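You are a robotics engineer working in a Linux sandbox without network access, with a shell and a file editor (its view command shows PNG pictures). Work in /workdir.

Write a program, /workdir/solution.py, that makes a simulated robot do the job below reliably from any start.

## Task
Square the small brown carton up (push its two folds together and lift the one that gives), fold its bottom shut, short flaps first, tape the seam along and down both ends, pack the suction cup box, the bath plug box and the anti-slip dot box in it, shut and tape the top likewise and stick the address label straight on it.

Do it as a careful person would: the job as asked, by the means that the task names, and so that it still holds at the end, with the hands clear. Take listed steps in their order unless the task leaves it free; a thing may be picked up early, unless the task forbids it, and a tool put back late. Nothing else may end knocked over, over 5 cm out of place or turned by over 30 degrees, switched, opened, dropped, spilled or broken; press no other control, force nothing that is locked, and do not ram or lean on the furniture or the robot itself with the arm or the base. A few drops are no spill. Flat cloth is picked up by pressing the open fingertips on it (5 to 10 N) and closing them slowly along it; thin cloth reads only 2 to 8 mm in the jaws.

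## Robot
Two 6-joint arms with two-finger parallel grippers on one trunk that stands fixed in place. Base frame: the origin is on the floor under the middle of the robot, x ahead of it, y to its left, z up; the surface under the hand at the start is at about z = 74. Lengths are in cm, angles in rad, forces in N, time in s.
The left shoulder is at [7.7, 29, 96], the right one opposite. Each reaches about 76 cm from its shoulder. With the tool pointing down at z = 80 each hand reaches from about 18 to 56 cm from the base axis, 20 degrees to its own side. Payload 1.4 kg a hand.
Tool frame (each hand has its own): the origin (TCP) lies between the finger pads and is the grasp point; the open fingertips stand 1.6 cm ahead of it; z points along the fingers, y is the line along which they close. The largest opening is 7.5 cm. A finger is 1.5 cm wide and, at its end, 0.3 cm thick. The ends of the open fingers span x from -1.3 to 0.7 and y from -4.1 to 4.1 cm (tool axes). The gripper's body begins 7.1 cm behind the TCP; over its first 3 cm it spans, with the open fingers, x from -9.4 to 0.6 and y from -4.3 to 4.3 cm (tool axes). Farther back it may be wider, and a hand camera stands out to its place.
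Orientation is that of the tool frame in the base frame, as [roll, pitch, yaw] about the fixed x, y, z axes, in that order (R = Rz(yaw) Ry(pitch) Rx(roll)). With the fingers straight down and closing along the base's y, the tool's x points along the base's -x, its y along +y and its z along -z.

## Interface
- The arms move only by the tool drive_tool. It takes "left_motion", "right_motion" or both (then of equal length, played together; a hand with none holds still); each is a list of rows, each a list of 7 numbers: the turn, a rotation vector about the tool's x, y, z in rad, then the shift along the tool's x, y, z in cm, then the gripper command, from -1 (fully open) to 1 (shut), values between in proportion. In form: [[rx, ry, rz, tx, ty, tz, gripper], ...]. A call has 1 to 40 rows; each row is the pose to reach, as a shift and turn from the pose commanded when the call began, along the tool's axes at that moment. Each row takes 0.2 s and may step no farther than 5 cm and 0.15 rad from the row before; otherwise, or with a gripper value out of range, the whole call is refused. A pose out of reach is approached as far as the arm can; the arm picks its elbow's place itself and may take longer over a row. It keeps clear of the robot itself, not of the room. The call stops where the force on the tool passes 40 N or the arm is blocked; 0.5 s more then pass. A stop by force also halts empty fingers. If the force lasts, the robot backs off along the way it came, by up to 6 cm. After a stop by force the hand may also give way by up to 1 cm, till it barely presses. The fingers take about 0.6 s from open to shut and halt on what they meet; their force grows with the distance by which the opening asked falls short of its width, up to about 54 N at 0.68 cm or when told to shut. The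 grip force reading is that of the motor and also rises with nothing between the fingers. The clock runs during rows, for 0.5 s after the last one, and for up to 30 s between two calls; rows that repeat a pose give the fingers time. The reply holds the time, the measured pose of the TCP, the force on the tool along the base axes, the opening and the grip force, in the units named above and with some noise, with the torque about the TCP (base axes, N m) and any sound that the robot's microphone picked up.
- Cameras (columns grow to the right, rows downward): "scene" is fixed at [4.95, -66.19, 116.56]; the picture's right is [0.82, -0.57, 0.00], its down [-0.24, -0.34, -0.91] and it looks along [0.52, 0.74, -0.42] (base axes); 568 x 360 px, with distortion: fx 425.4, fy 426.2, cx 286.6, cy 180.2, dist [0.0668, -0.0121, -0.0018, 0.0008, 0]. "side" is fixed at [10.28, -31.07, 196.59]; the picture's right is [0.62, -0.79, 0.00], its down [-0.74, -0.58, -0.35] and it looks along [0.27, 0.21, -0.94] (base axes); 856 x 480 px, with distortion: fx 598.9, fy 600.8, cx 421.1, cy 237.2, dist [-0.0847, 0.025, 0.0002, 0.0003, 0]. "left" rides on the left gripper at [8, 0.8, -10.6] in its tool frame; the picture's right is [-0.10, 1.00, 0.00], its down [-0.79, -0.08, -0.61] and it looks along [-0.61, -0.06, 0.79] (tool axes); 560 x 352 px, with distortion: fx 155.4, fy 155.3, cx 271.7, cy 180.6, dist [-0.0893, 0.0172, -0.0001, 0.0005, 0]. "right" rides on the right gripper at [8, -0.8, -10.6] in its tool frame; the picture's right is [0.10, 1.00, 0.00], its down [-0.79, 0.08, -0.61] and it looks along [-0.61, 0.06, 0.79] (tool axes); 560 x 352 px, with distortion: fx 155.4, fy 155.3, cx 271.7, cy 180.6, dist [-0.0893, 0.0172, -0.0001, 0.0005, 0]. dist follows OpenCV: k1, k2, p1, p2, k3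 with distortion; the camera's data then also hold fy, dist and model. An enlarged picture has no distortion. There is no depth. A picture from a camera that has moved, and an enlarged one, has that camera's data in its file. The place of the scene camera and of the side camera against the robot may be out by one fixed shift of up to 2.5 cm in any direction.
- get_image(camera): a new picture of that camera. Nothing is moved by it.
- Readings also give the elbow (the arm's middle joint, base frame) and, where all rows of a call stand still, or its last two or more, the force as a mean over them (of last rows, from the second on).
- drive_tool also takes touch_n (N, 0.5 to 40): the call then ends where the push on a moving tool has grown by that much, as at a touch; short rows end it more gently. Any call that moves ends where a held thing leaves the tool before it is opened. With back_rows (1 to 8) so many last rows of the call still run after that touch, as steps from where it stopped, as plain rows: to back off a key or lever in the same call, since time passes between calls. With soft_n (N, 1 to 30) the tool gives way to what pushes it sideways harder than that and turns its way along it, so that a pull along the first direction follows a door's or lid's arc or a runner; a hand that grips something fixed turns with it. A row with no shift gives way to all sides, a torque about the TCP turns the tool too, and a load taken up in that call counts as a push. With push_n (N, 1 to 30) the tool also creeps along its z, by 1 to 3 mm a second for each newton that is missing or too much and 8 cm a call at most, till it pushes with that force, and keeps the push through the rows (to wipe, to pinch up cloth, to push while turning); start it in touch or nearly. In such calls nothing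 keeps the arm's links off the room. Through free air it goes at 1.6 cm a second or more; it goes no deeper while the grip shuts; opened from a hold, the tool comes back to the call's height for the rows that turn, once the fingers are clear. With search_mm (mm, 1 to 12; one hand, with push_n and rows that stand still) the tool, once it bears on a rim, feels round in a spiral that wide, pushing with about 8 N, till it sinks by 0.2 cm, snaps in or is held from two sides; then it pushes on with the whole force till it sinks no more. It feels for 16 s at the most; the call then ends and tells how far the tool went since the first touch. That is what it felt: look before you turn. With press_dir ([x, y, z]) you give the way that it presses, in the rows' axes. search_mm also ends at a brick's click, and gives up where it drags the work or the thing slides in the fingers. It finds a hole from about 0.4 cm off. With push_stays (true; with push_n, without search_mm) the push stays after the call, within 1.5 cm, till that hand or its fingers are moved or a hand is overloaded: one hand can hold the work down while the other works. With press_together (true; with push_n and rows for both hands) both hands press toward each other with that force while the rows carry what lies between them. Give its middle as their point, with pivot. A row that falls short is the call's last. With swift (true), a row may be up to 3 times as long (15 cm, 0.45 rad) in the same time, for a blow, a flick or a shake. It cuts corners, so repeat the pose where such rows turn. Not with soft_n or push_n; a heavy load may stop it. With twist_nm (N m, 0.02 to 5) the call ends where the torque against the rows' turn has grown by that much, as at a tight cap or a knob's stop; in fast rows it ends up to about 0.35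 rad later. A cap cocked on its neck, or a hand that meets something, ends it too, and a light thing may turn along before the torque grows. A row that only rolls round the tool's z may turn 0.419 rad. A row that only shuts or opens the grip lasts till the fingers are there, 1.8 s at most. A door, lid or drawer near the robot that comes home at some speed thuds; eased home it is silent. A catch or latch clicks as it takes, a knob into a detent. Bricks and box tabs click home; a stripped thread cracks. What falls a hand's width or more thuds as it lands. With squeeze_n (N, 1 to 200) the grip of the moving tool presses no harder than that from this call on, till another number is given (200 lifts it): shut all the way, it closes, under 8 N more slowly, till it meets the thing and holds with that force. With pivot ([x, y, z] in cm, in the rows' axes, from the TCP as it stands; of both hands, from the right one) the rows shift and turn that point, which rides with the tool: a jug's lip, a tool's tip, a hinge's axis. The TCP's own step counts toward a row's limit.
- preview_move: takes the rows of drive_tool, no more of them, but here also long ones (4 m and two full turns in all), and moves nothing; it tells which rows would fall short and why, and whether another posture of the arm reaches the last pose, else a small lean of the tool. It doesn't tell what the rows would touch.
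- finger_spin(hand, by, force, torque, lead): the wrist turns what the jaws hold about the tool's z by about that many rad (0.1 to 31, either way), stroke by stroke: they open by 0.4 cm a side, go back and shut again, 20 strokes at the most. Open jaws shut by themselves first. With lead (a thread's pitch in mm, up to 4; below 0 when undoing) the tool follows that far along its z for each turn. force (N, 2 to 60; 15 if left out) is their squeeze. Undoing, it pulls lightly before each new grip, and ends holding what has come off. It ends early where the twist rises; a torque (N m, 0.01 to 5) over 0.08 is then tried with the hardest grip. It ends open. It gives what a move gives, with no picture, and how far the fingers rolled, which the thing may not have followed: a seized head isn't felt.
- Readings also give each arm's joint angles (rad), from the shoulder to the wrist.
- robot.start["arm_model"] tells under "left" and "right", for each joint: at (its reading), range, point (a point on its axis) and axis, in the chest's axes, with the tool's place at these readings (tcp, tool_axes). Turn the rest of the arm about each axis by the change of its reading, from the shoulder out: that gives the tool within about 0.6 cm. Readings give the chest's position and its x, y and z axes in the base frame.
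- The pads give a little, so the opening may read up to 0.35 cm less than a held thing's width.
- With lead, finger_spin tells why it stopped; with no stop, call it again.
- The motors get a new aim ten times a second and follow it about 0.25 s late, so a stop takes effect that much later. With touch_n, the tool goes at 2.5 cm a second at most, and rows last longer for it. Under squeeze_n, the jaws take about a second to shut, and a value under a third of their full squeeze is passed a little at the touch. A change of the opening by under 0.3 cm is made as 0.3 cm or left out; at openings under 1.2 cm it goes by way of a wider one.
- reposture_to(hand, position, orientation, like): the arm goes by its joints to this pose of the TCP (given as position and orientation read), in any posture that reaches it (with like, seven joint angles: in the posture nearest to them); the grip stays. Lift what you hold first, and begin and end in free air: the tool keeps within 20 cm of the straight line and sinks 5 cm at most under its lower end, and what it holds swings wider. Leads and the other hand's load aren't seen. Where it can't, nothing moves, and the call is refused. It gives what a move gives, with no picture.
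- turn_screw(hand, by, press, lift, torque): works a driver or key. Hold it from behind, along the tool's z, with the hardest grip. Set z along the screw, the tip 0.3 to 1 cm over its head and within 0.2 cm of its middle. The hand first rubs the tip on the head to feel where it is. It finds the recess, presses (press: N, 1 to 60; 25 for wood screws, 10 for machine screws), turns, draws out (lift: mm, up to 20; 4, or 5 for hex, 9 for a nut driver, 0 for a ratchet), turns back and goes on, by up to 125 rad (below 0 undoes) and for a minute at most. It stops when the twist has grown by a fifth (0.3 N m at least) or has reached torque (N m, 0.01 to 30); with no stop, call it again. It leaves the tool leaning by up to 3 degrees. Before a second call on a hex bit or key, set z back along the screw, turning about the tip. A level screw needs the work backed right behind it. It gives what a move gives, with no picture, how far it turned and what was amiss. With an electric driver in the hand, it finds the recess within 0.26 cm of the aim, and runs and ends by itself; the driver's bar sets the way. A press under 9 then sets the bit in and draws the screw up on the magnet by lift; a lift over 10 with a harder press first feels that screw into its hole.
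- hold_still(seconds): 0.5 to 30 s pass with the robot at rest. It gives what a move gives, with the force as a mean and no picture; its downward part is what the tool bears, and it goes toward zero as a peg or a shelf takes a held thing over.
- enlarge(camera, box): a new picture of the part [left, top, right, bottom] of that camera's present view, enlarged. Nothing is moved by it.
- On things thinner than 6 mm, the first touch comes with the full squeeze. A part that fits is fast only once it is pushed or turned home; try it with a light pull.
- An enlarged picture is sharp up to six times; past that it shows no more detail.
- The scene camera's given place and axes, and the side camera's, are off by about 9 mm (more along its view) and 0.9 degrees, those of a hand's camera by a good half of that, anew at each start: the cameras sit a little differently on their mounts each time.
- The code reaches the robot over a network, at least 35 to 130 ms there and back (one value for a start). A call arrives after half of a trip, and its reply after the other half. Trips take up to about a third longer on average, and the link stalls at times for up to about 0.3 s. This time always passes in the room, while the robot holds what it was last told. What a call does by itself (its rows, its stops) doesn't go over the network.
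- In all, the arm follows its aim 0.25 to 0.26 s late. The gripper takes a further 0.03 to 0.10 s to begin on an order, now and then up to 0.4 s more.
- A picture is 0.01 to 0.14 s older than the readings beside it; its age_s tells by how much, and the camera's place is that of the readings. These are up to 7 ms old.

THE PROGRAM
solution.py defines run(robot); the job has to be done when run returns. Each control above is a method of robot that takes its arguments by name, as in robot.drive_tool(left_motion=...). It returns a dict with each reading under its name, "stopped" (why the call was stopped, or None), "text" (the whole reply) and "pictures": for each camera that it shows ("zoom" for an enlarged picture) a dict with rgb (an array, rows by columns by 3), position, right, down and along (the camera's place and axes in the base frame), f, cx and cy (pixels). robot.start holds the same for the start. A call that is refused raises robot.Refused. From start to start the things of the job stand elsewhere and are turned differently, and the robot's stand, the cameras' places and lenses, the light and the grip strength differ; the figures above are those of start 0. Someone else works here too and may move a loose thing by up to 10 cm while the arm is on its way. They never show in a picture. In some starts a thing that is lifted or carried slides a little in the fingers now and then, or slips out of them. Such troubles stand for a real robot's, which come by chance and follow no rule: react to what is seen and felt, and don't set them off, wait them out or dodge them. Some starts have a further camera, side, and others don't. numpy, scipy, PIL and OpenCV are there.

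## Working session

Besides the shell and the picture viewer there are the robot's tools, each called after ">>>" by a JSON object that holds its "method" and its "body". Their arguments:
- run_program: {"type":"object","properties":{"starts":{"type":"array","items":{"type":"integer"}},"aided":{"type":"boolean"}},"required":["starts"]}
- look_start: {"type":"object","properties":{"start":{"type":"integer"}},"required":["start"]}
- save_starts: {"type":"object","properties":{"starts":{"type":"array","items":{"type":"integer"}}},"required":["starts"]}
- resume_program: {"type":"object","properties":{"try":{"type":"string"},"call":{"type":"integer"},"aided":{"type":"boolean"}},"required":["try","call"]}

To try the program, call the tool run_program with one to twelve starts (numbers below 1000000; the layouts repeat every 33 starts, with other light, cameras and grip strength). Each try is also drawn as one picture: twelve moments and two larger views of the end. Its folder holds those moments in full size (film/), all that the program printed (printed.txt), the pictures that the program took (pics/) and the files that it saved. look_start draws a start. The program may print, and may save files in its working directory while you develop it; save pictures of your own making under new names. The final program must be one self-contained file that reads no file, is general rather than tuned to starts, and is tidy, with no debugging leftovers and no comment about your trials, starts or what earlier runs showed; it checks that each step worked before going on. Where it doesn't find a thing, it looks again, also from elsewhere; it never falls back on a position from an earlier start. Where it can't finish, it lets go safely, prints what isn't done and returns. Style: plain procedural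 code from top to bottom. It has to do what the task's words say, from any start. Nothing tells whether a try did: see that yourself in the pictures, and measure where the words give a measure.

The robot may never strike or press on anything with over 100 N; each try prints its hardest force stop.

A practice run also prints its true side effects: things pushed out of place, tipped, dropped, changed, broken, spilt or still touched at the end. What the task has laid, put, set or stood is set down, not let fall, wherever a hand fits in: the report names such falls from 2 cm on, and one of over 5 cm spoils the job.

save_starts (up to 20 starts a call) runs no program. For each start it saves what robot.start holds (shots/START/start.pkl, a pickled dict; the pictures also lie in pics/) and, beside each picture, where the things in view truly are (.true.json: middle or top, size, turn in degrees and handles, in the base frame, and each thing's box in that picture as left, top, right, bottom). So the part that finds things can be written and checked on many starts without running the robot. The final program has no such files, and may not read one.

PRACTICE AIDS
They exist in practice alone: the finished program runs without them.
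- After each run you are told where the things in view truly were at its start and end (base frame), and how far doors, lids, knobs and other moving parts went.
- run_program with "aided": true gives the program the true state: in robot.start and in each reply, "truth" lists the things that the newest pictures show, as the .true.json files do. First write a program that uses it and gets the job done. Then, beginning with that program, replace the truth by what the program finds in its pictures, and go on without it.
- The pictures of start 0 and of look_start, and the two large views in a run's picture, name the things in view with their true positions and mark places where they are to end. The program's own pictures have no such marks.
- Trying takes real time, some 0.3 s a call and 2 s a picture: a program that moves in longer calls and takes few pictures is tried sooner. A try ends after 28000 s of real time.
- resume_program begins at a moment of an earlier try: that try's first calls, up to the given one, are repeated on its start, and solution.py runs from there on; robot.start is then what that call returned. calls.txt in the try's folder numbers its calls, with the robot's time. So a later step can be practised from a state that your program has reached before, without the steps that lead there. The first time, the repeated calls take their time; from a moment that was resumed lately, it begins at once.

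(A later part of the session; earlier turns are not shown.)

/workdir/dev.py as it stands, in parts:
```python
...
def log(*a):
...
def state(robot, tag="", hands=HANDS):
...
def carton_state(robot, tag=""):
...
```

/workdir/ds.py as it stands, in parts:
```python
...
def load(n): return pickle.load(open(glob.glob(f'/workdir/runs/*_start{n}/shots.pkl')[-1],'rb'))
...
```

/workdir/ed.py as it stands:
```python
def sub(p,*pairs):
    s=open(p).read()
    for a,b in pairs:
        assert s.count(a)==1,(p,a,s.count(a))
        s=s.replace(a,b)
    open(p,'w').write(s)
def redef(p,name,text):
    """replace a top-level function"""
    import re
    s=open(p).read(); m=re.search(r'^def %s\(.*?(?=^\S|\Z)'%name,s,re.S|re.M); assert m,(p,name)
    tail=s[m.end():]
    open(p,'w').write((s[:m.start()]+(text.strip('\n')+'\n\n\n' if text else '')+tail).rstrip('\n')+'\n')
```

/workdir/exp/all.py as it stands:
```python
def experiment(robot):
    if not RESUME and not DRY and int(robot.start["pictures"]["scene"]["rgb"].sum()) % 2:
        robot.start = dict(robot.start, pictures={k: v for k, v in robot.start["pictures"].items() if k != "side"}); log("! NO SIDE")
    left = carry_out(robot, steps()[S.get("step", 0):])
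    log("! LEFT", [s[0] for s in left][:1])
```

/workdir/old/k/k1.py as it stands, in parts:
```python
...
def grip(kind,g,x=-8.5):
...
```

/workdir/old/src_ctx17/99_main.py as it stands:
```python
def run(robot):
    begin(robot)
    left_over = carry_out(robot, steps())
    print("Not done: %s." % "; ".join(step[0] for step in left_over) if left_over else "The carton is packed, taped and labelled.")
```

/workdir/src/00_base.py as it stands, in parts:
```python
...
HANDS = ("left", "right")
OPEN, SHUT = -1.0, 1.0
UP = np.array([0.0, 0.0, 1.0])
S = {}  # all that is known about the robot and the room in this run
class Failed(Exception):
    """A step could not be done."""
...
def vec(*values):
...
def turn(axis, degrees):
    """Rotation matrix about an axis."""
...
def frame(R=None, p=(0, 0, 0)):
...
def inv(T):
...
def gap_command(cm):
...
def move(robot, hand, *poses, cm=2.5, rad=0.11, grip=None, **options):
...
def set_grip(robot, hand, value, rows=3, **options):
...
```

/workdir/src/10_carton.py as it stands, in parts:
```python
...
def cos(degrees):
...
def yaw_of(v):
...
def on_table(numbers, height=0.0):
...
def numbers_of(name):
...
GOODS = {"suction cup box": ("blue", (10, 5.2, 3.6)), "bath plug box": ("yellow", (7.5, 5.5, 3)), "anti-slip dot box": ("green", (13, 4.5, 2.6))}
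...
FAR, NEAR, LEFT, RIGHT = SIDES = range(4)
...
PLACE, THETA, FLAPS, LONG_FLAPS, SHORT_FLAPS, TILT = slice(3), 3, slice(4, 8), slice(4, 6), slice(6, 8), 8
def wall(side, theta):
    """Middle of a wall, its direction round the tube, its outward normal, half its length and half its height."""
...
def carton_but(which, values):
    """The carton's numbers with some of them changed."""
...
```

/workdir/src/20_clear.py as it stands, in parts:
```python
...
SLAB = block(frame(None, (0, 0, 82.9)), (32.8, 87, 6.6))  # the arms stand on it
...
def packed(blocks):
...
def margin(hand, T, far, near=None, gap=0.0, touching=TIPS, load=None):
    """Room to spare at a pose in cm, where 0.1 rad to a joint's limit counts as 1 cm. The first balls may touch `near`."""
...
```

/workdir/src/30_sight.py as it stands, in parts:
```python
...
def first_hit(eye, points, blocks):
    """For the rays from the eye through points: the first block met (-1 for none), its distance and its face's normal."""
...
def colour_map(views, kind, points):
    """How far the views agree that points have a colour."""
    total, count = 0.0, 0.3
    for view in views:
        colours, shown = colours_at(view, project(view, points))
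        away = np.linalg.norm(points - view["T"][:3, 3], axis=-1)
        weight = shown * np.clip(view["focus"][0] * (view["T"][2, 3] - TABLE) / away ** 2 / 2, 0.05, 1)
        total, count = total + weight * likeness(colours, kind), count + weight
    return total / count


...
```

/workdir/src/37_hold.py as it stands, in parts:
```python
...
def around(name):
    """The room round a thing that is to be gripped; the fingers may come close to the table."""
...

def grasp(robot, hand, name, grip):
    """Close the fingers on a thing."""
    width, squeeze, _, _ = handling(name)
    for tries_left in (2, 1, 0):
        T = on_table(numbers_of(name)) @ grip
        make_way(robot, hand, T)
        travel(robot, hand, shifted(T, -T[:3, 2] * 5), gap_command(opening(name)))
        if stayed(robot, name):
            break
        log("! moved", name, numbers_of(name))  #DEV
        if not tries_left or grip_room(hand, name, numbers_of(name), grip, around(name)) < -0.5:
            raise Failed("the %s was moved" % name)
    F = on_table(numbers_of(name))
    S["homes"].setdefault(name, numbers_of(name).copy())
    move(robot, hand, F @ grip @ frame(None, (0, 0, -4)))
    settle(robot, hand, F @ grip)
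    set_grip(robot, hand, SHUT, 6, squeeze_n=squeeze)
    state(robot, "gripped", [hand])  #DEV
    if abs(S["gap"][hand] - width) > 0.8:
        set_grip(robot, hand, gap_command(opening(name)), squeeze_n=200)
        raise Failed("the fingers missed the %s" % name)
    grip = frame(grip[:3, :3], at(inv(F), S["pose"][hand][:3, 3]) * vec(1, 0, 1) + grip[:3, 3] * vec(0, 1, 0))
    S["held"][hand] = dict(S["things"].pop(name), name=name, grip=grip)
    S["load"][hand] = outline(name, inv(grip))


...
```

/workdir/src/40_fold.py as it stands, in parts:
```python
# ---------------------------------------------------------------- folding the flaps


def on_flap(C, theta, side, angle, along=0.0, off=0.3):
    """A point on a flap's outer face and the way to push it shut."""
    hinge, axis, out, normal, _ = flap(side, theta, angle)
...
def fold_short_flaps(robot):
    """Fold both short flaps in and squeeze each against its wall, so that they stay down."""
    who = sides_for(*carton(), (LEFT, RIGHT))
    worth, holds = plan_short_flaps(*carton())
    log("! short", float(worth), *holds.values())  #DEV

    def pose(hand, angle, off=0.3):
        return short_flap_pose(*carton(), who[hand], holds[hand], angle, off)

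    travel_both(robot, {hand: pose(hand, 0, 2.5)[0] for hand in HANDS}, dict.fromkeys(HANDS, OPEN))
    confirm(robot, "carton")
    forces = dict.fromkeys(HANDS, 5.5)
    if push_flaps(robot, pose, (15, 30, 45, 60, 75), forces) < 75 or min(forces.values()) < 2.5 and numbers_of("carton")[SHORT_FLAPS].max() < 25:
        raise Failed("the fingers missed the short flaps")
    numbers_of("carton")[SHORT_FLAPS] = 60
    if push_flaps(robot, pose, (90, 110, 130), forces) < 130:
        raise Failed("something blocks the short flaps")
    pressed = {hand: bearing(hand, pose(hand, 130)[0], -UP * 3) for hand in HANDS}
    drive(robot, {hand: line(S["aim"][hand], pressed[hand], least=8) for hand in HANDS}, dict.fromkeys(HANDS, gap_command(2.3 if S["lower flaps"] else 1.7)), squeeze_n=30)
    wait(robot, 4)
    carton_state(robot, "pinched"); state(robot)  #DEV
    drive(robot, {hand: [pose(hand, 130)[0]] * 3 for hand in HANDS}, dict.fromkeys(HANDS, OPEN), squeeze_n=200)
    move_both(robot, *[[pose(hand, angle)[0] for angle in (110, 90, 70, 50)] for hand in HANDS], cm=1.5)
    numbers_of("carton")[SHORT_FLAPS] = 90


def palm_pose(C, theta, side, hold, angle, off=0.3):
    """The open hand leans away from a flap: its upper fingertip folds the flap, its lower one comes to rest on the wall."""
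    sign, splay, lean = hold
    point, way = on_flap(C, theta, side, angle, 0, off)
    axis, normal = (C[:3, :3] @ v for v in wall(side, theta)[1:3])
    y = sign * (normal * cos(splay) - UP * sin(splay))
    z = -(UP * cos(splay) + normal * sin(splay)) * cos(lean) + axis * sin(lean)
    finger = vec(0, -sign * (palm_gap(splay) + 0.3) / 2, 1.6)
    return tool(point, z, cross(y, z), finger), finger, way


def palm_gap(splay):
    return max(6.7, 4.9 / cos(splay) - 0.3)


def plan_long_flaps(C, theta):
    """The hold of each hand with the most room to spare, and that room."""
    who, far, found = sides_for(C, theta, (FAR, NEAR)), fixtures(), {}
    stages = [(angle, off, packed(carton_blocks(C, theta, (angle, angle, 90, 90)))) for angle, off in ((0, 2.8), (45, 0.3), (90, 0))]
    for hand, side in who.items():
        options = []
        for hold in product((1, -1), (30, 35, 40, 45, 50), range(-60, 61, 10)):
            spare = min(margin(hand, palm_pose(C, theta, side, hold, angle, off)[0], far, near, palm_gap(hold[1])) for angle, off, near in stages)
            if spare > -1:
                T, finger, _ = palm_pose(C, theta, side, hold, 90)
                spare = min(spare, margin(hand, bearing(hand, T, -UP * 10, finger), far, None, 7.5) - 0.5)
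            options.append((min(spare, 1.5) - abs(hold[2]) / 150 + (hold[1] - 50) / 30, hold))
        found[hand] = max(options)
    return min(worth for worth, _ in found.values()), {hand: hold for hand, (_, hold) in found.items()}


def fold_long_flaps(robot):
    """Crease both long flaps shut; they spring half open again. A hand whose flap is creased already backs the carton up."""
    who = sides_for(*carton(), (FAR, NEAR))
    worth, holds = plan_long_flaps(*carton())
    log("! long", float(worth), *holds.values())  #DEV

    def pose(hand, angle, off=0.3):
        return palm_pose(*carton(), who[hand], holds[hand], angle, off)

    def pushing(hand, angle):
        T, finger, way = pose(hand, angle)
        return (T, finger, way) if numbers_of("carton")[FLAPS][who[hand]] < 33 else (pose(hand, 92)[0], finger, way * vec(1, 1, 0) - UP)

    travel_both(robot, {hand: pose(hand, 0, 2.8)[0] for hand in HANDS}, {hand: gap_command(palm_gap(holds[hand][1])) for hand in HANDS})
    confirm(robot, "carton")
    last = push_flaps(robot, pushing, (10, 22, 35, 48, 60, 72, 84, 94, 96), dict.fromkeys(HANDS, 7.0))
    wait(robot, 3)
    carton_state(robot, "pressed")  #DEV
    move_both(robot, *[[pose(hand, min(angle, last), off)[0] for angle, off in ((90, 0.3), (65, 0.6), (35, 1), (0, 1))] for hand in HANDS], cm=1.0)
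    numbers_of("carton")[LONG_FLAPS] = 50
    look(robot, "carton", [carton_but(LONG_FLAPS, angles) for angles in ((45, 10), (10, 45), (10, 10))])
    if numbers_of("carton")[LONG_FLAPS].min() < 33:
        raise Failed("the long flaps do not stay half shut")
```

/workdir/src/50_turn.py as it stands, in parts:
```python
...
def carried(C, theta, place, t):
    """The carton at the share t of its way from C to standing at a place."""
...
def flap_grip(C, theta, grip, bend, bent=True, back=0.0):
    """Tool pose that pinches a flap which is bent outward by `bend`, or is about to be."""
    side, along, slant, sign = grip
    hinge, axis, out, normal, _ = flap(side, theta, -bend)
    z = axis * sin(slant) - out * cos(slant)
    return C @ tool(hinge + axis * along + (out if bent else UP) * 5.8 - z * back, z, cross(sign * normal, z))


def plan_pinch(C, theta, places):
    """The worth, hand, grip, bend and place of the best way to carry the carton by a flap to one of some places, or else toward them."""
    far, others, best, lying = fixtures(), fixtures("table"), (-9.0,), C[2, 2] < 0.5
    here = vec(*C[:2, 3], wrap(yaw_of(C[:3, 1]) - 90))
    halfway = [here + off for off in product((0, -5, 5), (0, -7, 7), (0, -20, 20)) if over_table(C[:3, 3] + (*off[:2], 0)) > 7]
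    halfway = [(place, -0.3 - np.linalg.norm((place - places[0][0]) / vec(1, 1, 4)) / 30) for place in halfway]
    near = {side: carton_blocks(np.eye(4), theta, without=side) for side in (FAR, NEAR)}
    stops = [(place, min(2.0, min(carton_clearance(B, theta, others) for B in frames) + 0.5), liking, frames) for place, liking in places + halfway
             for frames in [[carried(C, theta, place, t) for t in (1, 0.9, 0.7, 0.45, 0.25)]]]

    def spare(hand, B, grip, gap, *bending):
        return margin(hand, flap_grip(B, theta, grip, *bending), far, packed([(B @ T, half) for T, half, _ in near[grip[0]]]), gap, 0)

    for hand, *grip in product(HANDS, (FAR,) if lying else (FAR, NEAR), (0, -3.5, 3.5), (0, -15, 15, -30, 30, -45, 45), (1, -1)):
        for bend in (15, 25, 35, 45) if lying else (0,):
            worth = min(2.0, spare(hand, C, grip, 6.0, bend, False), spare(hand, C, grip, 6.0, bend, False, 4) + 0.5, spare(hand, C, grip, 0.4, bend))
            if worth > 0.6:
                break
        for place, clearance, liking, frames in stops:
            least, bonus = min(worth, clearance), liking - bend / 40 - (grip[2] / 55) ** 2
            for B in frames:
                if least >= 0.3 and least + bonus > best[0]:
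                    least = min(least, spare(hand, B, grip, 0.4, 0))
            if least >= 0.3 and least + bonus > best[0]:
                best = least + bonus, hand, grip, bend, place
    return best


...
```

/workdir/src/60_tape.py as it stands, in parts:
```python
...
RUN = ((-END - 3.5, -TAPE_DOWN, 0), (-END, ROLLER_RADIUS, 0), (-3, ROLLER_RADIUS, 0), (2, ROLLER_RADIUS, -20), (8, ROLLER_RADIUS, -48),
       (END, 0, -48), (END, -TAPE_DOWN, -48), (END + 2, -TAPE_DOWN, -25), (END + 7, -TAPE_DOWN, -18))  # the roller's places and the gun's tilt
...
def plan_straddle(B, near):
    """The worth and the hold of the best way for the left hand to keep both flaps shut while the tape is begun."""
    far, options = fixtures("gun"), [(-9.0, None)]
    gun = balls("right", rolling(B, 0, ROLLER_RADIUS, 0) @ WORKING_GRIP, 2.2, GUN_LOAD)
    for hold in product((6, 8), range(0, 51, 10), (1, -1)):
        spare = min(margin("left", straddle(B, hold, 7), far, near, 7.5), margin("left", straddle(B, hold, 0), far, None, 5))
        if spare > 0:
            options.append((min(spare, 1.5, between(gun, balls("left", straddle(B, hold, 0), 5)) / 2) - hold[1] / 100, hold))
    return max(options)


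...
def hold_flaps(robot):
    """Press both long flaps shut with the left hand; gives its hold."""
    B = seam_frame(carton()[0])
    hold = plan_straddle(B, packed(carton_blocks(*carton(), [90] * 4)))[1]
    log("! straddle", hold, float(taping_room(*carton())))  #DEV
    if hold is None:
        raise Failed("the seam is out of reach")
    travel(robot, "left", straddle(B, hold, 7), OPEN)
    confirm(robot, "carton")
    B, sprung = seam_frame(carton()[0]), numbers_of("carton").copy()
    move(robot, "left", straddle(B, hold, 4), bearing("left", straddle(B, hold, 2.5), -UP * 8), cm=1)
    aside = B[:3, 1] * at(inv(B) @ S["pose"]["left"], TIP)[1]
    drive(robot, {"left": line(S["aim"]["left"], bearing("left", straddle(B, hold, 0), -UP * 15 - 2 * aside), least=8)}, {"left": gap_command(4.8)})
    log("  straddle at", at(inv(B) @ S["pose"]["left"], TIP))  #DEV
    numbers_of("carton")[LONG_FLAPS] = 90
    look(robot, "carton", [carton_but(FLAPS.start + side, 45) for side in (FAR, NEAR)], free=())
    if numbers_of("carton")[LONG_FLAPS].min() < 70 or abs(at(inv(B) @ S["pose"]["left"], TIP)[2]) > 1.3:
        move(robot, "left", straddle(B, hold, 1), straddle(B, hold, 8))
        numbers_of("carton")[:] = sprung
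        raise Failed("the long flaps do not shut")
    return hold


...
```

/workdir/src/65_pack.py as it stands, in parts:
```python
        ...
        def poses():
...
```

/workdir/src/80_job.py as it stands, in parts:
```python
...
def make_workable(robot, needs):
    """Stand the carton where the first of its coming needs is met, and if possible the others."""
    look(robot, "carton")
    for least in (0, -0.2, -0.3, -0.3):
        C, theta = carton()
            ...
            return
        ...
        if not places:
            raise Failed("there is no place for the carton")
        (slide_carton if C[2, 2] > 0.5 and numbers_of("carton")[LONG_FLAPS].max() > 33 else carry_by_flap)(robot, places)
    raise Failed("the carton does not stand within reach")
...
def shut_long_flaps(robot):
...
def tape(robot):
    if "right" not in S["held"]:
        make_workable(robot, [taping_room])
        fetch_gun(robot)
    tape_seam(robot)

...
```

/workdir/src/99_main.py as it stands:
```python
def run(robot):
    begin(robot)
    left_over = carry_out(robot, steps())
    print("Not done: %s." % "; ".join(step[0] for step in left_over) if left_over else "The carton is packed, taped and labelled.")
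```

```bash
cd /workdir && export OMP_NUM_THREADS=1 && python - <<'E'
from ed import *
sub('src/40_fold.py',
 ('''    """The open hand leans away from a flap: its upper fingertip folds the flap, its lower one comes to rest on the wall."""''','''    """The open hand leans away from a flap: its upper fingertip folds the flap, its lower one passes down outside the wall."""'''),
 ("vec(0, -sign * (palm_gap(splay) + 0.3) / 2, 1.6)","vec(0, -3.9 * sign, 1.6)"),
 ('''def palm_gap(splay):
    return max(6.7, 4.9 / cos(splay) - 0.3)


''',''),
 ("far, near, palm_gap(hold[1]))","far, near, 7.5)"),
 ("{hand: gap_command(palm_gap(holds[hand][1])) for hand in HANDS})","dict.fromkeys(HANDS, OPEN))"),
 ('''    numbers_of("carton")[LONG_FLAPS] = 50
''','''    numbers_of("carton")[LONG_FLAPS] = last / 2
'''),
 ('''    if numbers_of("carton")[LONG_FLAPS].min() < 33:
        raise''','''    if last < 70 or numbers_of("carton")[LONG_FLAPS].min() < CREASED:
        raise'''),
 ('''[who[hand]] < 33 else''','''[who[hand]] < CREASED else'''),
 ('''# ---------------------------------------------------------------- folding the flaps

''','''# ---------------------------------------------------------------- folding the flaps

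CREASED = 33  # a long flap that has been pressed shut springs back no farther than this

'''))
sub('src/80_job.py',('[LONG_FLAPS].max() > 33','[LONG_FLAPS].max() > CREASED'),
('''    if "right" not in S["held"]:
        make_workable''','''    if "right" not in S["held"]:
        if numbers_of("carton")[LONG_FLAPS].min() < CREASED:
            shut_long_flaps(robot)
        make_workable'''))
sub('src/60_tape.py',("[carton_but(FLAPS.start + side, 45) for side in (FAR, NEAR)]","[carton_but(FLAPS.start + side, angle) for side, angle in product((FAR, NEAR), (20, 50))]"))
sub('src/30_sight.py',('''        away = np.linalg.norm(points - view["T"][:3, 3], axis=-1)
''','''        away = np.linalg.norm(points - view["T"][:3, 3], axis=-1)
        shown &= first_hit(view["T"][:3, 3], points.reshape(-1, 3), packed([SLAB]))[1].reshape(away.shape) > away
'''))
sub('src/37_hold.py',('''    if abs(S["gap"][hand] - width) > 0.8:
        set_grip''','''    if name in GOODS and abs(S["gap"][hand] - GOODS[name][1][2]) < 0.7:
        tip_over(robot, hand, name)
        raise Failed("the %s stood on its side" % name)
    if abs(S["gap"][hand] - width) > 0.8:
        set_grip'''),
('''def grasp(robot''','''def tip_over(robot, hand, name):
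    """Tilt a gripped box that stands on its narrow side till it sinks onto a broad one."""
    (_, wide, high), far, T = GOODS[name][1], around(name), S["aim"][hand]
    F = on_table((*T[:2, 3], numbers_of(name)[2]))

    def tilted(way, angle, back=0.0):
        edge = F @ frame(None, (0, way * high / 2, 0))
        return edge @ frame(turn((-way, 0, 0), angle)) @ inv(edge) @ T @ frame(None, (0, 0, -back))

    way = max((1, -1), key=lambda way: min(margin(hand, tilted(way, 50, back), far, None, high + 1) for back in (0, 5)))
    move(robot, hand, *[tilted(way, angle) for angle in range(10, 51, 10)], cm=1, rad=0.07)
    set_grip(robot, hand, gap_command(high + 1), squeeze_n=200)
    move(robot, hand, tilted(way, 50, 5), cm=0.7)
    numbers_of(name)[:2] += F[:2, 1] * way * (wide + high) / 2


def grasp(robot'''))
E
python - <<'E'
import pickle,glob
d='/workdir/runs/075_start266/'
print(sorted(glob.glob(d+'look_44*')))
E
grep -n "def plain_state" -A22 dev.py | cut -c1-200; grep -n "def begin_step" -A8 dev.py | cut -c1-200; sed -n 436,442p runs/075_start266/calls.txt
```

```text
['/workdir/runs/075_start266/look_440_anti.pkl', '/workdir/runs/075_start266/look_440_cart.pkl', '/workdir/runs/075_start266/look_440_feed.pkl', '/workdir/runs/075_start266/look_440_gun.pkl', '/workdir/runs/075_start266/look_440_suct.pkl', '/workdir/runs/075_start266/look_442_suct.pkl', '/workdir/runs/075_start266/look_445_cart.pkl', '/workdir/runs/075_start266/look_449_suct.pkl']
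196:def plain_state():
197-    strip = lambda k, t: dict(t, shape=None if k in GOODS or k == "in hand" else t["shape"].__name__)
198-    return dict(S, views={}, things={k: strip(k, t) for k, t in S["things"].items()}, held={h: strip(t["name"], t) for h, t in S["held"].items()})
199-def restore_state(old):
200-    S.clear(); S["first corner"] = None; S.update(homes={"gun": old["gun's place"]} if "gun's place" in old else {}, heard=[], astray=dict.fromkeys(HANDS, False)); S.update(old)
201-    for k, t in list(S["things"].items()) + [(t["name"], t) for t in S["held"].values()]:
202-        t["shape"] = goods_shape(k) if k in GOODS else globals().get(t["shape"])
203-_PICS = []
204-def keep_look(robot, name, views, before=None, found=()):
205-    for k in ([name] if name != "survey" else ("carton", "gun", "feeder", *GOODS)):
206-        t = S["things"][k]; n = len(_LOG); true = true_place(robot, k) if robot.truth else None
207-        if k == "carton" and true is not None: del _LOG[n:]
208-        d = None if true is None else t["numbers"] - true
209-        if d is not None: d[2] = wrap(d[2], 180)
210-        moved = isinstance(before, dict) and np.abs((t["numbers"] - before["numbers"])[:8] / vec(1, 1, 4, 4, 8, 8, 8, 8)[:len(t["numbers"])]).max() > 1
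211-        if moved or not isinstance(before, dict) or not well_seen(k) or len(found) > 1 or (d is not None and np.abs(d[:8] / vec(.8, .8, 3, 4, 10, 10, 16, 16)[:len(d)]).max() > 1):
212-            log("#%d see" % robot.n, k[:7], t["numbers"][:2].round(1), t["numbers"][2:].round(1 if k == "in hand" else 0), *(() if d is None else ("err", d[:2].round(1), d[2:8].round().astype(int)
213-    if not DRY:
214-        pickle.dump((name, plain_state(), before if isinstance(before, (str, type(None))) else before["numbers"], [v["dev"] for v in views], robot.truth), open("look_%03d_%s.pkl" % (robot.n, name[
215-
216-
217-_make_view = make_view
218-def make_view(camera, picture):
185:def begin_step(robot, title):
186-    S["step"] = [s[0] for s in steps()].index(title)
187-    if "carton" in S["things"]: S["dev_centre"] = carton()[0][:3, 3]
188-    log("! ====", S["step"], title, "t%.0f" % robot.t)
189-    if not DRY: checkpoint(robot, "s%d" % S["step"])
190-def true_place(robot, name):
191-    T = robot.truth
192-    if name == "carton": return true_numbers(robot)
193-    if name in GOODS and name in T: return vec(*T[name]["centre"][:2], T[name]["yaw"])
436 1002.9 s drive_tool
437 1003.0 s get_image
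438 1003.1 s get_image
439 1003.2 s get_image
440 1003.3 s get_image
441 1012.6 s drive_tool
442 1012.7 s get_image
```

```bash
cd /workdir && export OMP_NUM_THREADS=1 && cat > ckl.py <<'E'
# python ckl.py RUN/START NNN_name : checkpoint xNNN from a saved look
import sys,pickle,glob
r,n=sys.argv[1].split('/'); d='/workdir/runs/%03d_start%s'%(int(r),n)
st=pickle.load(open(glob.glob('%s/look_%s*.pkl'%(d,sys.argv[2]))[0],'rb'))[1]; k=int(sys.argv[2][:3])
pickle.dump((k,st),open('%s/ck_x%d.pkl'%(d,k),'wb'))
E
python ckl.py 75/266 440_suct; cat > exp/carry.py <<'E'
_move = move
def move(robot, hand, *poses, **kw):
    if len(poses) != 20: return _move(robot, hand, *poses, **kw)
    f = sys._getframe(1).f_locals
    for i in range(0, 20, 2):
        r = _move(robot, hand, *poses[i:i + 2], **kw)
        P = carried(f["C"], f["theta"], f["place"], (i + 2) / 20)
        log("! plan", P[:3, 3].round(1), "yaw %.0f tip %.0f" % (yaw_of(P[:3, 1]) - 90, math.degrees(math.acos(min(1, P[2, 2])))))
        carton_state(robot, "!"); state(robot, "!", [hand])
    return r
def experiment(robot):
    make_workable(robot, [short_flap_room, closing_room])
E
./b.py exp/carry.py 75/278:s2
```

```text
resume try 075_start278 call 65
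```

>>> {"method": "resume_program", "body": {"try": "075_start278", "call": 65, "aided": true}}

```text
start 278: the program ran to its end; ended at 195 s after 29 calls; force stops 0; side effects: none; picture: runs/076_start278/film.png
truly, at the start (base frame, cm): small brown carton middle [40.3, -16.7, 74.2], turned -86.0 degrees; suction cup box middle [42.6, 2.9, 75.8], turned -48.0 degrees; small brown carton inside top [35.8, -17.1, 81.8], turned -86.0 degrees; bath plug box middle [57.1, 3.9, 75.5], turned 120.0 degrees; anti-slip dot box middle [56.2, 16.9, 75.3], turned 134.0 degrees; address label middle [66.2, 3.2, 81.5], turned -96.0 degrees; small brown carton front bottom flap middle [31.4, -17.4, 74.2], turned to 0.0 degrees (shut 90.0, open 0.0); small brown carton back bottom flap middle [32.5, -32.3, 75.1], turned to 0.0 degrees (shut 90.0, open 0.0); small brown carton left bottom flap middle [31.5, -13.9, 74.8], turned to 0.0 degrees (shut 90.0, open 0.0); small brown carton back wall middle [41.4, -31.7, 75.1], turned to 178.0 degrees (shut 90.0, open 0.0); small brown carton left wall middle [40.0, -13.2, 74.8], turned to 2.0 degrees (shut 90.0, open 0.0); small brown carton right bottom flap middle [33.2, -35.8, 74.4], turned to -0.0 degrees (shut 90.0, open 0.0); small brown carton right wall middle [41.7, -35.2, 74.4], turned to 2.0 degrees (shut 90.0, open 0.0); small brown carton front top flap middle [49.1, -16.1, 74.2], turned to 0.0 degrees (shut 90.0, open 0.0); small brown carton left top flap middle [48.5, -12.6, 74.8], turned to 0.0 degrees (shut 90.0, open 0.0); small brown carton back top flap middle [50.2, -31.0, 75.1], turned to 0.0 degrees (shut 90.0, open 0.0)
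truly, at the end (base frame, cm): small brown carton middle [37.3, -15.4, 86.6], turned -39.0 degrees; suction cup box middle [40.7, 17.0, 75.8], turned 0.0 degrees; small brown carton inside top [42.1, -9.4, 91.1], turned -39.0 degrees; bath plug box middle [57.1, 3.9, 75.5], turned 120.0 degrees; anti-slip dot box middle [56.2, 16.9, 75.3], turned 134.0 degrees; address label middle [66.2, 3.2, 81.5], turned -96.0 degrees; small brown carton left wall middle [33.8, -2.7, 86.6], turned to 86.2 degrees (shut 90.0, open 0.0); small brown carton left top flap middle [33.8, -2.7, 78.2], turned to -0.0 degrees (shut 90.0, open 0.0); small brown carton left bottom flap middle [33.8, -2.7, 95.1], turned to -0.0 degrees (shut 90.0, open 0.0); small brown carton back wall middle [47.7, -4.0, 86.6], turned to 93.8 degrees (shut 90.0, open 0.0); small brown carton back top flap middle [47.6, -4.1, 77.8], turned to 0.4 degrees (shut 90.0, open 0.0); small brown carton back bottom flap middle [47.6, -4.1, 95.5], turned to 1.2 degrees (shut 90.0, open 0.0); small brown carton front top flap middle [37.3, -15.3, 77.8], turned to 1.2 degrees (shut 90.0, open 0.0); small brown carton front bottom flap middle [37.3, -15.4, 95.5], turned to 0.1 degrees (shut 90.0, open 0.0); small brown carton right wall middle [51.2, -16.7, 86.6], turned to 86.2 degrees (shut 90.0, open 0.0); small brown carton right top flap middle [51.2, -16.7, 78.2], turned to -0.0 degrees (shut 90.0, open 0.0)
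truly, parts that move: small brown carton front bottom flap turns from 90 (shut) to 0 (open) degrees: 0 at the start, 0 to 0.1 on the way, 0.1 at the end; small brown carton back bottom flap turns from 90 (shut) to 0 (open) degrees: 0 at the start, -10.8 to 3 on the way, 1.2 at the end; small brown carton left bottom flap turns from 90 (shut) to 0 (open) degrees: 0 at the start, 0 to 0 on the way, -0 at the end; small brown carton back wall turns from 90 (shut) to 0 (open) degrees: 178 at the start, 45 to 178 on the way, 93.8 at the end; small brown carton left wall turns from 90 (shut) to 0 (open) degrees: 2 at the start, 2 to 135 on the way, 86.2 at the end; small brown carton right bottom flap turns from 90 (shut) to 0 (open) degrees: -0 at the start, -0 to -0 on the way, -0 at the end; small brown carton right wall turns from 90 (shut) to 0 (open) degrees: 2 at the start, 2 to 135 on the way, 86.2 at the end; small brown carton front top flap turns from 90 (shut) to 0 (open) degrees: 0 at the start, 0 to 7.7 on the way, 1.2 at the end
```

```bash
cd /workdir && ./l.py - . | cut -c1-200 | head -50
```

```text
== 076_start278 layout 14
! places 20 [42. -8. 46.] 4.0 [42. -10. 40.] 4.0
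! pinch 5.1 right [0, -3.5, -30, -1] 25 [42. -10. 52.]
#75 t172 pinched R p[31.6 -17.4 92.7] e[0.4 0.3 0.7] a3.0 F[0 0 0] g0.3
! plan [41.1 -12.5 84.2] yaw 6 tip 85
! wall 88 | -4 0 -0 -0 | [39.7 -11.8 84.2] yaw 6 tip 77
#76 t173 ! R p[32. -17.1 95.1] e[0.1 0.3 0.4] a1.5 F[0 1 -2] g0.3
! plan [41.2 -12.1 86.8] yaw 12 tip 74
! wall 87 | -1 0 -0 -0 | [39.9 -11.8 85.9] yaw 12 tip 69
#77 t174 ! R p[34. -17.7 97.8] e[-0.1 -0. -0.3] a1.0 F[0 3 -1] g0.2
! plan [41.3 -11.7 88.5] yaw 19 tip 64
! wall 87 | -0 0 -0 -0 | [41.1 -11.2 87.3] yaw 19 tip 62
#78 t176 ! R p[36.5 -17.6 100.3] e[-0.2 -0.1 -0.3] a1.3 F[0 -1 -2] g0.2
! plan [41.5 -11.4 89.7] yaw 25 tip 53
! wall 87 | -0 0 -0 -0 | [42.2 -10.6 88. ] yaw 25 tip 52
#79 t177 ! R p[39.4 -16.5 102.3] e[-0.1 0. -0.5] a1.4 F[-2 -3 -2] g0.2
! plan [41.6 -11. 90.4] yaw 31 tip 42
! wall 87 | -1 0 -0 -0 | [43.4 -9.9 88.5] yaw 31 tip 43
#80 t178 ! R p[42.3 -15.1 103.8] e[-0. 0.1 -0.3] a0.6 F[-2 -2 -2] g0.2
! plan [41.8 -10.6 90.7] yaw 37 tip 32
! wall 87 | -2 0 -0 -0 | [43.6 -9.1 88.8] yaw 37 tip 35
#81 t180 ! R p[45. -13. 104.4] e[0.1 0.2 -0.1] a1.1 F[-2 -3 -2] g0.2
! plan [41.9 -10.2 90.4] yaw 43 tip 21
! wall 87 | -2 0 -0 -0 | [44.1 -8.3 88.7] yaw 43 tip 27
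#82 t181 ! R p[47.4 -10.4 104.3] e[0.4 0.4 0.4] a2.8 F[-1 -2 -1] g0.2
! plan [42. -10. 89.7] yaw 49 tip 11
! wall 86 | -2 0 -0 -0 | LOW 0 8 -0 ? [45. -7.3 88.2] yaw 47 tip 21
#83 t182 ! R p[49.5 -7.7 103.5] e[0.8 0.7 1.3] a6.5 F[-1 -3 0] g0.3
! plan [42. -10. 88.4] yaw 52 tip 0
! wall 86 | 2 0 -0 -0 | [43.7 -8.2 87.3] yaw 51 tip 5
#84 t184 ! R p[50.7 -5.7 101.3] e[0.8 0.7 1.5] a6.7 F[0 0 0] g0.3
! plan [42. -10. 86.4] yaw 52 tip 0
! wall 86 | 3 0 -0 -0 | [42.5 -9.7 86.6] yaw 51 tip 0
#85 t185 ! R p[50. -6.3 100.1] e[0.1 0.1 2.3] a3.7 F[0 2 9] g0.2
#85 t185 set R p[50. -6.3 100.1] e[0.1 0.1 2.3] a3.7 F[0 2 9] g0.2
wall 86 | 3 0 -0 -0 | [42.5 -9.7 86.6] yaw 51 tip 0
#90 see carton [42.7 -9.7] [51. 87. 2. -3. -3. 1. -0.] err [0.2 0. ] [0 1 1 -3 -3 1] s91 n198 d0.13 [82, 24]
#94 see carton [42.8 -9.8] [51. 87. 1. 1. -1. -1. -0.] err [0.3 -0.1] [0 1 0 1 -1 0] s94 n209 d0.13 [86, 35]
real time 99 s, calls 94, sim 195 s
```

```bash
cd /workdir && for f in runs/07[3-5]_start*/log.txt; do echo -n "${f:5:12} "; grep -h "! pinch\| set [LR]" $f | sed 's/! pinch [0-9.-]* //; s/ \[ *[0-9]*\. .*\]$//; s/.* set . p\[[^]]*\]//; s/  */ /g' | tr '\n' ' ' | cut -c1-200; done
```

```text
073_start209 left [0, 0, -30, 1] 15  e[ 0. 0.1 -0.1] a0.5 F[ 3 -2 3] g0.3 right [0, 0, -15, 1] 15  e[-0. 0. 0.5] a0.6 F[1 0 0] g0.2 
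073_start212 right [0, -3.5, -30, -1] 35  e[0.2 0.1 2.1] a3.2 F[0 3 9] g0.3 
073_start217 left [0, 3.5, -15, 1] 25  e[0. 0.5 0.6] a0.5 F[ 4 -3 6] g0.2 right [0, 3.5, 15, 1] 15  e[0.2 0.3 0.2] a0.8 F[3 0 6] g0.2 right [1, 0, 0, 1] 0  e[-0.5 -0.1 -0.4] a1.6 F[1 0 3] g0.2 right [1, 0, 0, 1] 0
073_start219 right [0, -3.5, -30, -1] 35  e[1.9 1.6 4.3] a14.8 F[4 3 9] g0.3 right [0, 0, -15, 1] 15  e[0.1 0.1 0.3] a0.5 F[3 2 1] g0.3 
073_start220 left [0, 0, -30, 1] 15  e[ 0.1 0.1 -0.1] a0.5 F[ 3 -2 2] g0.2 right [0, -3.5, -15, 1] 15  e[0.1 0.2 0.4] a0.8 F[4 2 3] g0.2 
073_start222 left [0, 0, -30, 1] 25  e[0.4 0.1 0.1] a0.3 F[ 2 -2 2] g0.3 right [0, 0, -15, 1] 15  e[ 0.1 -0. 0.6] a1.0 F[2 2 2] g0.3 
073_start223 left [0, 0, -30, 1] 25  e[ 0.4 -0. 0.2] a1.1 F[ 5 -3 3] g0.3 right [0, -3.5, -15, 1] 15  e[0.3 0.2 0.3] a0.8 F[3 2 3] g0.3 
073_start224 left [0, 3.5, -30, 1] 25  e[0.3 0.2 0.3] a0.7 F[ 3 -2 4] g0.3 right [0, -3.5, -30, 1] 15  e[0.1 0.1 0.4] a1.0 F[1 0 1] g0.2 
073_start225 left [0, -3.5, -30, 1] 35  e[0.6 0.1 0.7] a1.7 F[1 0 1] g0.2 right [0, -3.5, -15, 1] 35  e[0.4 0.1 0.6] a1.7 F[6 5 4] g0.2 
073_start226 left [0, 3.5, -30, 1] 15  e[ 0.2 0.2 -0. ] a0.5 F[ 4 -2 4] g0.2 right [0, 0, -30, 1] 15  e[-0.1 0.1 0.3] a0.7 F[1 1 3] g0.2 
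073_start228 left [0, 0, -30, 1] 15  e[0.1 0.1 0.2] a0.6 F[ 3 -2 3] g0.2 right [0, -3.5, -30, 1] 15  e[0.1 0.1 0.5] a1.0 F[3 2 0] g0.2 
073_start229 left [0, 3.5, -30, 1] 15  e[ 0.1 0.3 -0.1] a0.5 F[ 1 -2 1] g0.3 right [0, -3.5, -15, 1] 15  e[ 0.2 0.1 -0. ] a0.8 F[3 3 3] g0.3 
074_start232 left [0, 0, -15, 1] 35  e[0.3 0.5 0.4] a1.5 F[ 4 -2 6] g0.3 left [1, 3.5, -15, -1] 0  e[-0.2 0. -0.4] a0.8 F[ 5 -4 2] g0.3 left [0, 3.5, -45, 1] 45  e[ 0.1 -0.4 0.5] a1.2 F[1 0 1] g0.3 left [1, 0, -15
074_start233 left [0, 3.5, -30, 1] 15  e[ 0.1 0.2 -0.1] a0.6 F[5 0 1] g0.3 left [1, 3.5, -15, -1] 0  e[-0.1 0.1 -0.2] a0.6 F[ 4 -2 3] g0.3 left [0, 3.5, -45, 1] 25  e[-0.1 -0. -0. ] a0.6 F[ 0 -1 1] g0.3 left [0, 0
074_start240 left [0, 0, -30, 1] 15  e[ 0.2 0. -0. ] a0.1 F[ 5 -2 4] g0.2 right [0, 0, -30, 1] 15  e[0.1 0.2 0.2] a0.6 F[3 3 2] g0.2 right [1, 0, 0, -1] 0  e[-0.1 -0.2 -0.2] a0.6 F[2 1 1] g0.2 
074_start245 left [0, 0, -30, 1] 15  e[ 0.1 0.3 -0.2] a0.7 F[ 6 -4 3] g0.3 right [0, 0, 0, 1] 15  e[0.1 0.2 0.1] a0.5 F[5 2 3] g0.3 
074_start248 left [0, 0, -30, 1] 15  e[ 0.2 0.1 -0.1] a0.4 F[ 4 -2 3] g0.3 right [0, -3.5, -15, 1] 15  e[-0.1 0. 0.4] a0.7 F[2 0 0] g0.2 
074_start251 left [0, 3.5, -45, 1] 15  e[ 0.1 0.2 -0.1] a0.4 F[ 4 -4 3] g0.3 right [1, -3.5, -15, 1] 0  e[-0.2 0.1 -0.4] a1.1 F[0 0 1] g0.2 right [1, -3.5, -30, 1] 0  e[-0.3 0.7 0.3] a2.7 F[0 1 9] g0.3 
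074_start254 left [0, 0, -30, 1] 15  e[-0.2 0.2 0.2] a0.7 F[ 4 -2 5] g0.3 right [0, 3.5, -15, 1] 15 [ 42.11 1.92 104.74]  e[-0.2 0. 0.6] a0.6 F[4 4 5] g0.3 left [0, 0, -15, 1] 0  e[ 0.2 -0. -0.3] a0.2 F[-1 1 1] g0
074_start260 075_start264 left [0, 3.5, -30, 1] 15  e[ 0.1 0.1 -0.1] a0.4 F[ 2 -2 2] g0.3 right [0, -3.5, -15, 1] 15  e[0.1 0.1 0.3] a0.7 F[0 0 1] g0.3 
075_start265 left [0, -3.5, -30, 1] 15  e[ 0. 0.2 -0.1] a0.5 F[ 5 -2 2] g0.3 left [1, 3.5, -15, -1] 0  e[-0.1 -0.1 -0.3] a0.8 F[ 4 -3 2] g0.3 right [0, 3.5, -30, 1] 15 [ 42.16 11.78 124. ]  e[-0.3 0.1 0.4] a0.8 F[
075_start266 left [0, 3.5, -30, 1] 15  e[ 0. 0. -0.1] a0.6 F[ 4 -1 2] g0.2 left [1, 3.5, -15, -1] 0  e[-0.1 0. -0.5] a0.9 F[ 5 -4 2] g0.2 left [0, 3.5, -45, 1] 45  e[ 0.1 -1. 0.3] a4.6 F[-1 0 10] g0.2 left [1, 0, 
075_start271 left [0, 0, -30, 1] 15  e[ 0.2 0.1 -0.1] a0.3 F[ 5 -3 2] g0.3 right [0, 0, -15, 1] 25  e[0.2 0. 0.6] a0.9 F[2 1 1] g0.3 
075_start276 left [0, 0, -30, 1] 25  e[ 0. 0.3 -0.1] a0.9 F[ 4 -2 2] g0.3 right [0, -3.5, -15, 1] 15  e[ 0.1 -0. 0.1] a0.6 F[0 0 5] g0.3 
075_start278 right [0, -3.5, -30, -1] 25  e[1.6 1.7 4.2] a13.4 F[ 2 3 11] g0.3 right [1, 0, 15, 1] 0 left [1, 3.5, -15, -1] 0  e[-0.2 0. -0. ] a0.3 F[ 2 -4 5] g0.2 right [0, 3.5, 0, 1] 15  e[-0. 0.2 0.4] a1.0 F[2 
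075_start280 left [0, 3.5, -30, 1] 45  e[ 1.1 -0.1 1.4] a3.1 F[ 5 -1 4] g0.3 right [0, -3.5, -15, 1] 15  e[0.2 0.1 0.2] a0.8 F[3 2 3] g0.3 
075_start282 left [0, 0, -30, 1] 15  e[ 0.1 0.2 -0. ] a0.3 F[ 3 -2 3] g0.3 right [0, 0, -15, 1] 15  e[0.2 0.2 0.3] a0.8 F[3 2 4] g0.2 
075_start283 left [0, 3.5, -15, 1] 15  e[0.2 0.2 0.4] a0.7 F[ 3 -3 6] g0.2 right [0, -3.5, -30, 1] 15  e[0. 0.2 0.2] a0.8 F[3 3 6] g0.2 
075_start284 left [0, 3.5, -45, 1] 15  e[ 0.2 0.3 -0.2] a0.5 F[ 2 -2 0] g0.2 right [0, 0, -30, 1] 15  e[0. 0.2 0.1] a0.6 F[6 2 2] g0.2 right [1, 0, 0, -1] 0  e[ 0.1 0. -0.2] a0.7 F[ 2 -1 4] g0.2 right [1, 3.5, 0, 
075_start292 left [0, 3.5, -30, 1] 15  e[-0.2 0.4 -0. ] a0.6 F[0 0 2] g0.3 right [0, 0, -30, 1] 15  e[0. 0. 0.3] a0.5 F[2 1 6] g0.3 
075_start293 
```

```bash
cd /workdir && export OMP_NUM_THREADS=1 && python - <<'E'
from ed import *
sub('src/50_turn.py',
 ('''    """Tool pose that pinches a flap which is bent outward by `bend`, or is about to be."""''','''    """Tool pose that pinches a flap which is bent outward by `bend`, or is about to be; with their narrow side ahead the fingers go deeper."""'''),
 ("(out if bent else UP) * 5.8 - z","(out if bent else UP) * (5.8 - max(0, slant * sign) / 25) - z"))
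E
./b.py exp/carry.py 75/278:s2
```

```text
resume try 075_start278 call 65
```

>>> {"method": "resume_program", "body": {"try": "075_start278", "call": 65, "aided": true}}

```text
start 278: the program ran to its end; ended at 196 s after 28 calls; force stops 0; side effects: none; picture: runs/077_start278/film.png
truly, at the start (base frame, cm): small brown carton middle [40.3, -16.7, 74.2], turned -86.0 degrees; suction cup box middle [42.6, 2.9, 75.8], turned -48.0 degrees; small brown carton inside top [35.8, -17.1, 81.8], turned -86.0 degrees; bath plug box middle [57.1, 3.9, 75.5], turned 120.0 degrees; anti-slip dot box middle [56.2, 16.9, 75.3], turned 134.0 degrees; address label middle [66.2, 3.2, 81.5], turned -96.0 degrees; small brown carton front bottom flap middle [31.4, -17.4, 74.2], turned to 0.0 degrees (shut 90.0, open 0.0); small brown carton back bottom flap middle [32.5, -32.3, 75.1], turned to 0.0 degrees (shut 90.0, open 0.0); small brown carton left bottom flap middle [31.5, -13.9, 74.8], turned to 0.0 degrees (shut 90.0, open 0.0); small brown carton back wall middle [41.4, -31.7, 75.1], turned to 178.0 degrees (shut 90.0, open 0.0); small brown carton left wall middle [40.0, -13.2, 74.8], turned to 2.0 degrees (shut 90.0, open 0.0); small brown carton right bottom flap middle [33.2, -35.8, 74.4], turned to -0.0 degrees (shut 90.0, open 0.0); small brown carton right wall middle [41.7, -35.2, 74.4], turned to 2.0 degrees (shut 90.0, open 0.0); small brown carton front top flap middle [49.1, -16.1, 74.2], turned to 0.0 degrees (shut 90.0, open 0.0); small brown carton left top flap middle [48.5, -12.6, 74.8], turned to 0.0 degrees (shut 90.0, open 0.0); small brown carton back top flap middle [50.2, -31.0, 75.1], turned to 0.0 degrees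 (shut 90.0, open 0.0)
truly, at the end (base frame, cm): small brown carton middle [36.4, -9.2, 86.6], turned -44.0 degrees; suction cup box middle [40.7, 17.0, 75.8], turned 0.0 degrees; small brown carton inside top [41.7, -3.7, 91.1], turned -44.0 degrees; bath plug box middle [57.1, 3.9, 75.5], turned 120.0 degrees; anti-slip dot box middle [56.2, 16.9, 75.3], turned 134.0 degrees; address label middle [66.2, 3.2, 81.5], turned -96.0 degrees; small brown carton front bottom flap middle [36.4, -9.2, 95.5], turned to 0.1 degrees (shut 90.0, open 0.0); small brown carton back bottom flap middle [47.4, 1.4, 95.5], turned to 0.6 degrees (shut 90.0, open 0.0); small brown carton left bottom flap middle [33.9, 3.9, 95.1], turned to 0.0 degrees (shut 90.0, open 0.0); small brown carton right bottom flap middle [50.0, -11.7, 95.1], turned to -0.0 degrees (shut 90.0, open 0.0); small brown carton front top flap middle [36.5, -9.2, 77.8], turned to 1.5 degrees (shut 90.0, open 0.0); small brown carton right wall middle [50.0, -11.7, 86.6], turned to 87.8 degrees (shut 90.0, open 0.0); small brown carton back wall middle [47.5, 1.4, 86.6], turned to 92.2 degrees (shut 90.0, open 0.0)
truly, parts that move: small brown carton front bottom flap turns from 90 (shut) to 0 (open) degrees: 0 at the start, 0 to 0.1 on the way, 0.1 at the end; small brown carton back bottom flap turns from 90 (shut) to 0 (open) degrees: 0 at the start, -9.2 to 0.6 on the way, 0.6 at the end; small brown carton left bottom flap turns from 90 (shut) to 0 (open) degrees: 0 at the start, 0 to 0 on the way, 0 at the end; small brown carton back wall turns from 90 (shut) to 0 (open) degrees: 178 at the start, 91.6 to 178 on the way, 92.2 at the end; small brown carton left wall turns from 90 (shut) to 0 (open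) degrees: 2 at the start, 2 to 88.4 on the way, 87.8 at the end; small brown carton right bottom flap turns from 90 (shut) to 0 (open) degrees: -0 at the start, -0 to -0 on the way, -0 at the end; small brown carton right wall turns from 90 (shut) to 0 (open) degrees: 2 at the start, 2 to 88.4 on the way, 87.8 at the end; small brown carton front top flap turns from 90 (shut) to 0 (open) degrees: 0 at the start, 0 to 1.5 on the way, 1.5 at the end
```

```bash
cd /workdir && ./l.py - . | cut -c1-200 | head -42
```

```text
== 077_start278 layout 14
#68 see carton [41.6 -12.8] [10. 85. 1. -5. -1. 3. -90.] err [0.9 -0.1] [4 -4 1 -5 -1 3] s71 n206 d0.15
! places 20 [42. -8. 46.] 4.0 [42. -10. 40.] 4.0
! pinch 5.3 left [0, 0, -30, 1] 15 [42. -4. 46.]
#75 t173 pinched L p[30.3 -14.4 91.5] e[0.1 -0. 0.5] a1.2 F[0 0 0] g0.3
! plan [40.9 -12.3 84.2] yaw 7 tip 85
! wall 88 | -3 0 -0 -0 | [39.9 -12.1 83.7] yaw 5 tip 79
#76 t174 ! L p[31. -13.4 93.7] e[-0.1 0.2 -0.6] a0.8 F[0 -2 -1] g0.3
! plan [41. -11. 86.8] yaw 12 tip 74
! wall 88 | -0 0 -0 -0 | [40.4 -11. 86.1] yaw 10 tip 72
#77 t176 ! L p[33. -12.8 97.2] e[-0.1 0.1 -0.9] a1.1 F[-1 1 -3] g0.2
! plan [41.2 -9.7 88.5] yaw 17 tip 64
! wall 88 | -0 0 -0 -0 | [40.9 -9.7 87.8] yaw 16 tip 64
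#78 t177 ! L p[35.2 -11.8 99.8] e[-0.2 -0. -1. ] a1.3 F[-2 1 -3] g0.2
! plan [41.4 -8.5 89.7] yaw 22 tip 53
! wall 88 | -0 0 -0 -0 | [41.2 -8.4 89.5] yaw 21 tip 54
#79 t178 ! L p[37.8 -10.1 102.3] e[-0.1 0.1 -0.6] a0.9 F[-2 4 -2] g0.2
! plan [41.6 -7.2 90.4] yaw 28 tip 42
! wall 88 | -0 0 -0 -0 | [41.3 -7.1 90.3] yaw 27 tip 43
#80 t180 ! L p[40.2 -8. 103.6] e[-0.2 0.1 -0.6] a1.2 F[-1 2 -2] g0.2
! plan [41.7 -5.9 90.7] yaw 33 tip 32
! wall 88 | -0 0 -0 -0 | [41.5 -5.9 90.7] yaw 32 tip 32
#81 t181 ! L p[42.5 -5.5 104.1] e[-0.2 0.1 -0.4] a0.6 F[0 1 -2] g0.2
! plan [41.9 -4.6 90.4] yaw 38 tip 21
! wall 88 | -1 0 -0 -0 | [41.7 -4.6 90.4] yaw 38 tip 22
#82 t182 ! L p[44.6 -2.8 103.5] e[-0.2 0.1 -0.3] a0.9 F[-1 0 -1] g0.2
! plan [42. -4. 89.7] yaw 43 tip 11
! wall 88 | -1 0 -0 -0 | [41.5 -3.4 89.2] yaw 43 tip 13
#83 t184 ! L p[45.9 -0. 101.5] e[-0.4 0.4 -0.8] a1.8 F[-4 2 -3] g0.2
! plan [42. -4. 88.4] yaw 46 tip 0
! wall 88 | -2 0 -0 -0 | [42.2 -3.6 88.1] yaw 46 tip 3
#84 t185 ! L p[47.7 1.5 99.3] e[0. 0.3 -0.5] a0.8 F[2 -1 1] g0.2
! plan [42. -4. 86.4] yaw 46 tip 0
! wall 88 | 1 0 -0 -0 | [41.8 -3.8 86.7] yaw 46 tip 1
#85 t186 ! L p[47.5 1.5 97.7] e[-0.1 0.3 -0.1] a0.8 F[5 -4 4] g0.2
#85 t186 set L p[47.5 1.5 97.7] e[-0.1 0.3 -0.1] a0.8 F[5 -4 4] g0.2
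wall 88 | 1 0 -0 -0 | [41.8 -3.8 86.7] yaw 46 tip 1
#90 see carton [42.1 -4. ] [46. 89. -1. 1. -0. -1. -0.] err [0.2 -0.1] [0 2 -2 1 0 -1] s88 n225 d0.14 [80, 41]
#93 see carton [42.2 -4.1] [46. 89. -8. 1. -1. -0. -0.] err [0.2 -0.2] [0 1 -8 1 -1 0] s88 n185 d0.18 [79, 54]
real time 98 s, calls 93, sim 196 s
```

```bash
cd /workdir && export OMP_NUM_THREADS=1 && python - <<'E'
from ed import *
sub('src/50_turn.py',("liking - bend / 40 - (grip[2] / 55) ** 2","liking - bend / 40 - (grip[2] / 55) ** 2 - max(0, grip[2] * grip[3]) / 60"))
E
timeout 500 python plan.py 0,14 'FAILED|LEFT|Trace' | tail; ./b.py exp/all.py 75/266:x440
```

```text
0 OK t691 cpu 34 pinch 2 pass 6 gun 2
14 OK t728 cpu 41 pinch 2 pass 7 gun 2
resume try 075_start266 call 440
```

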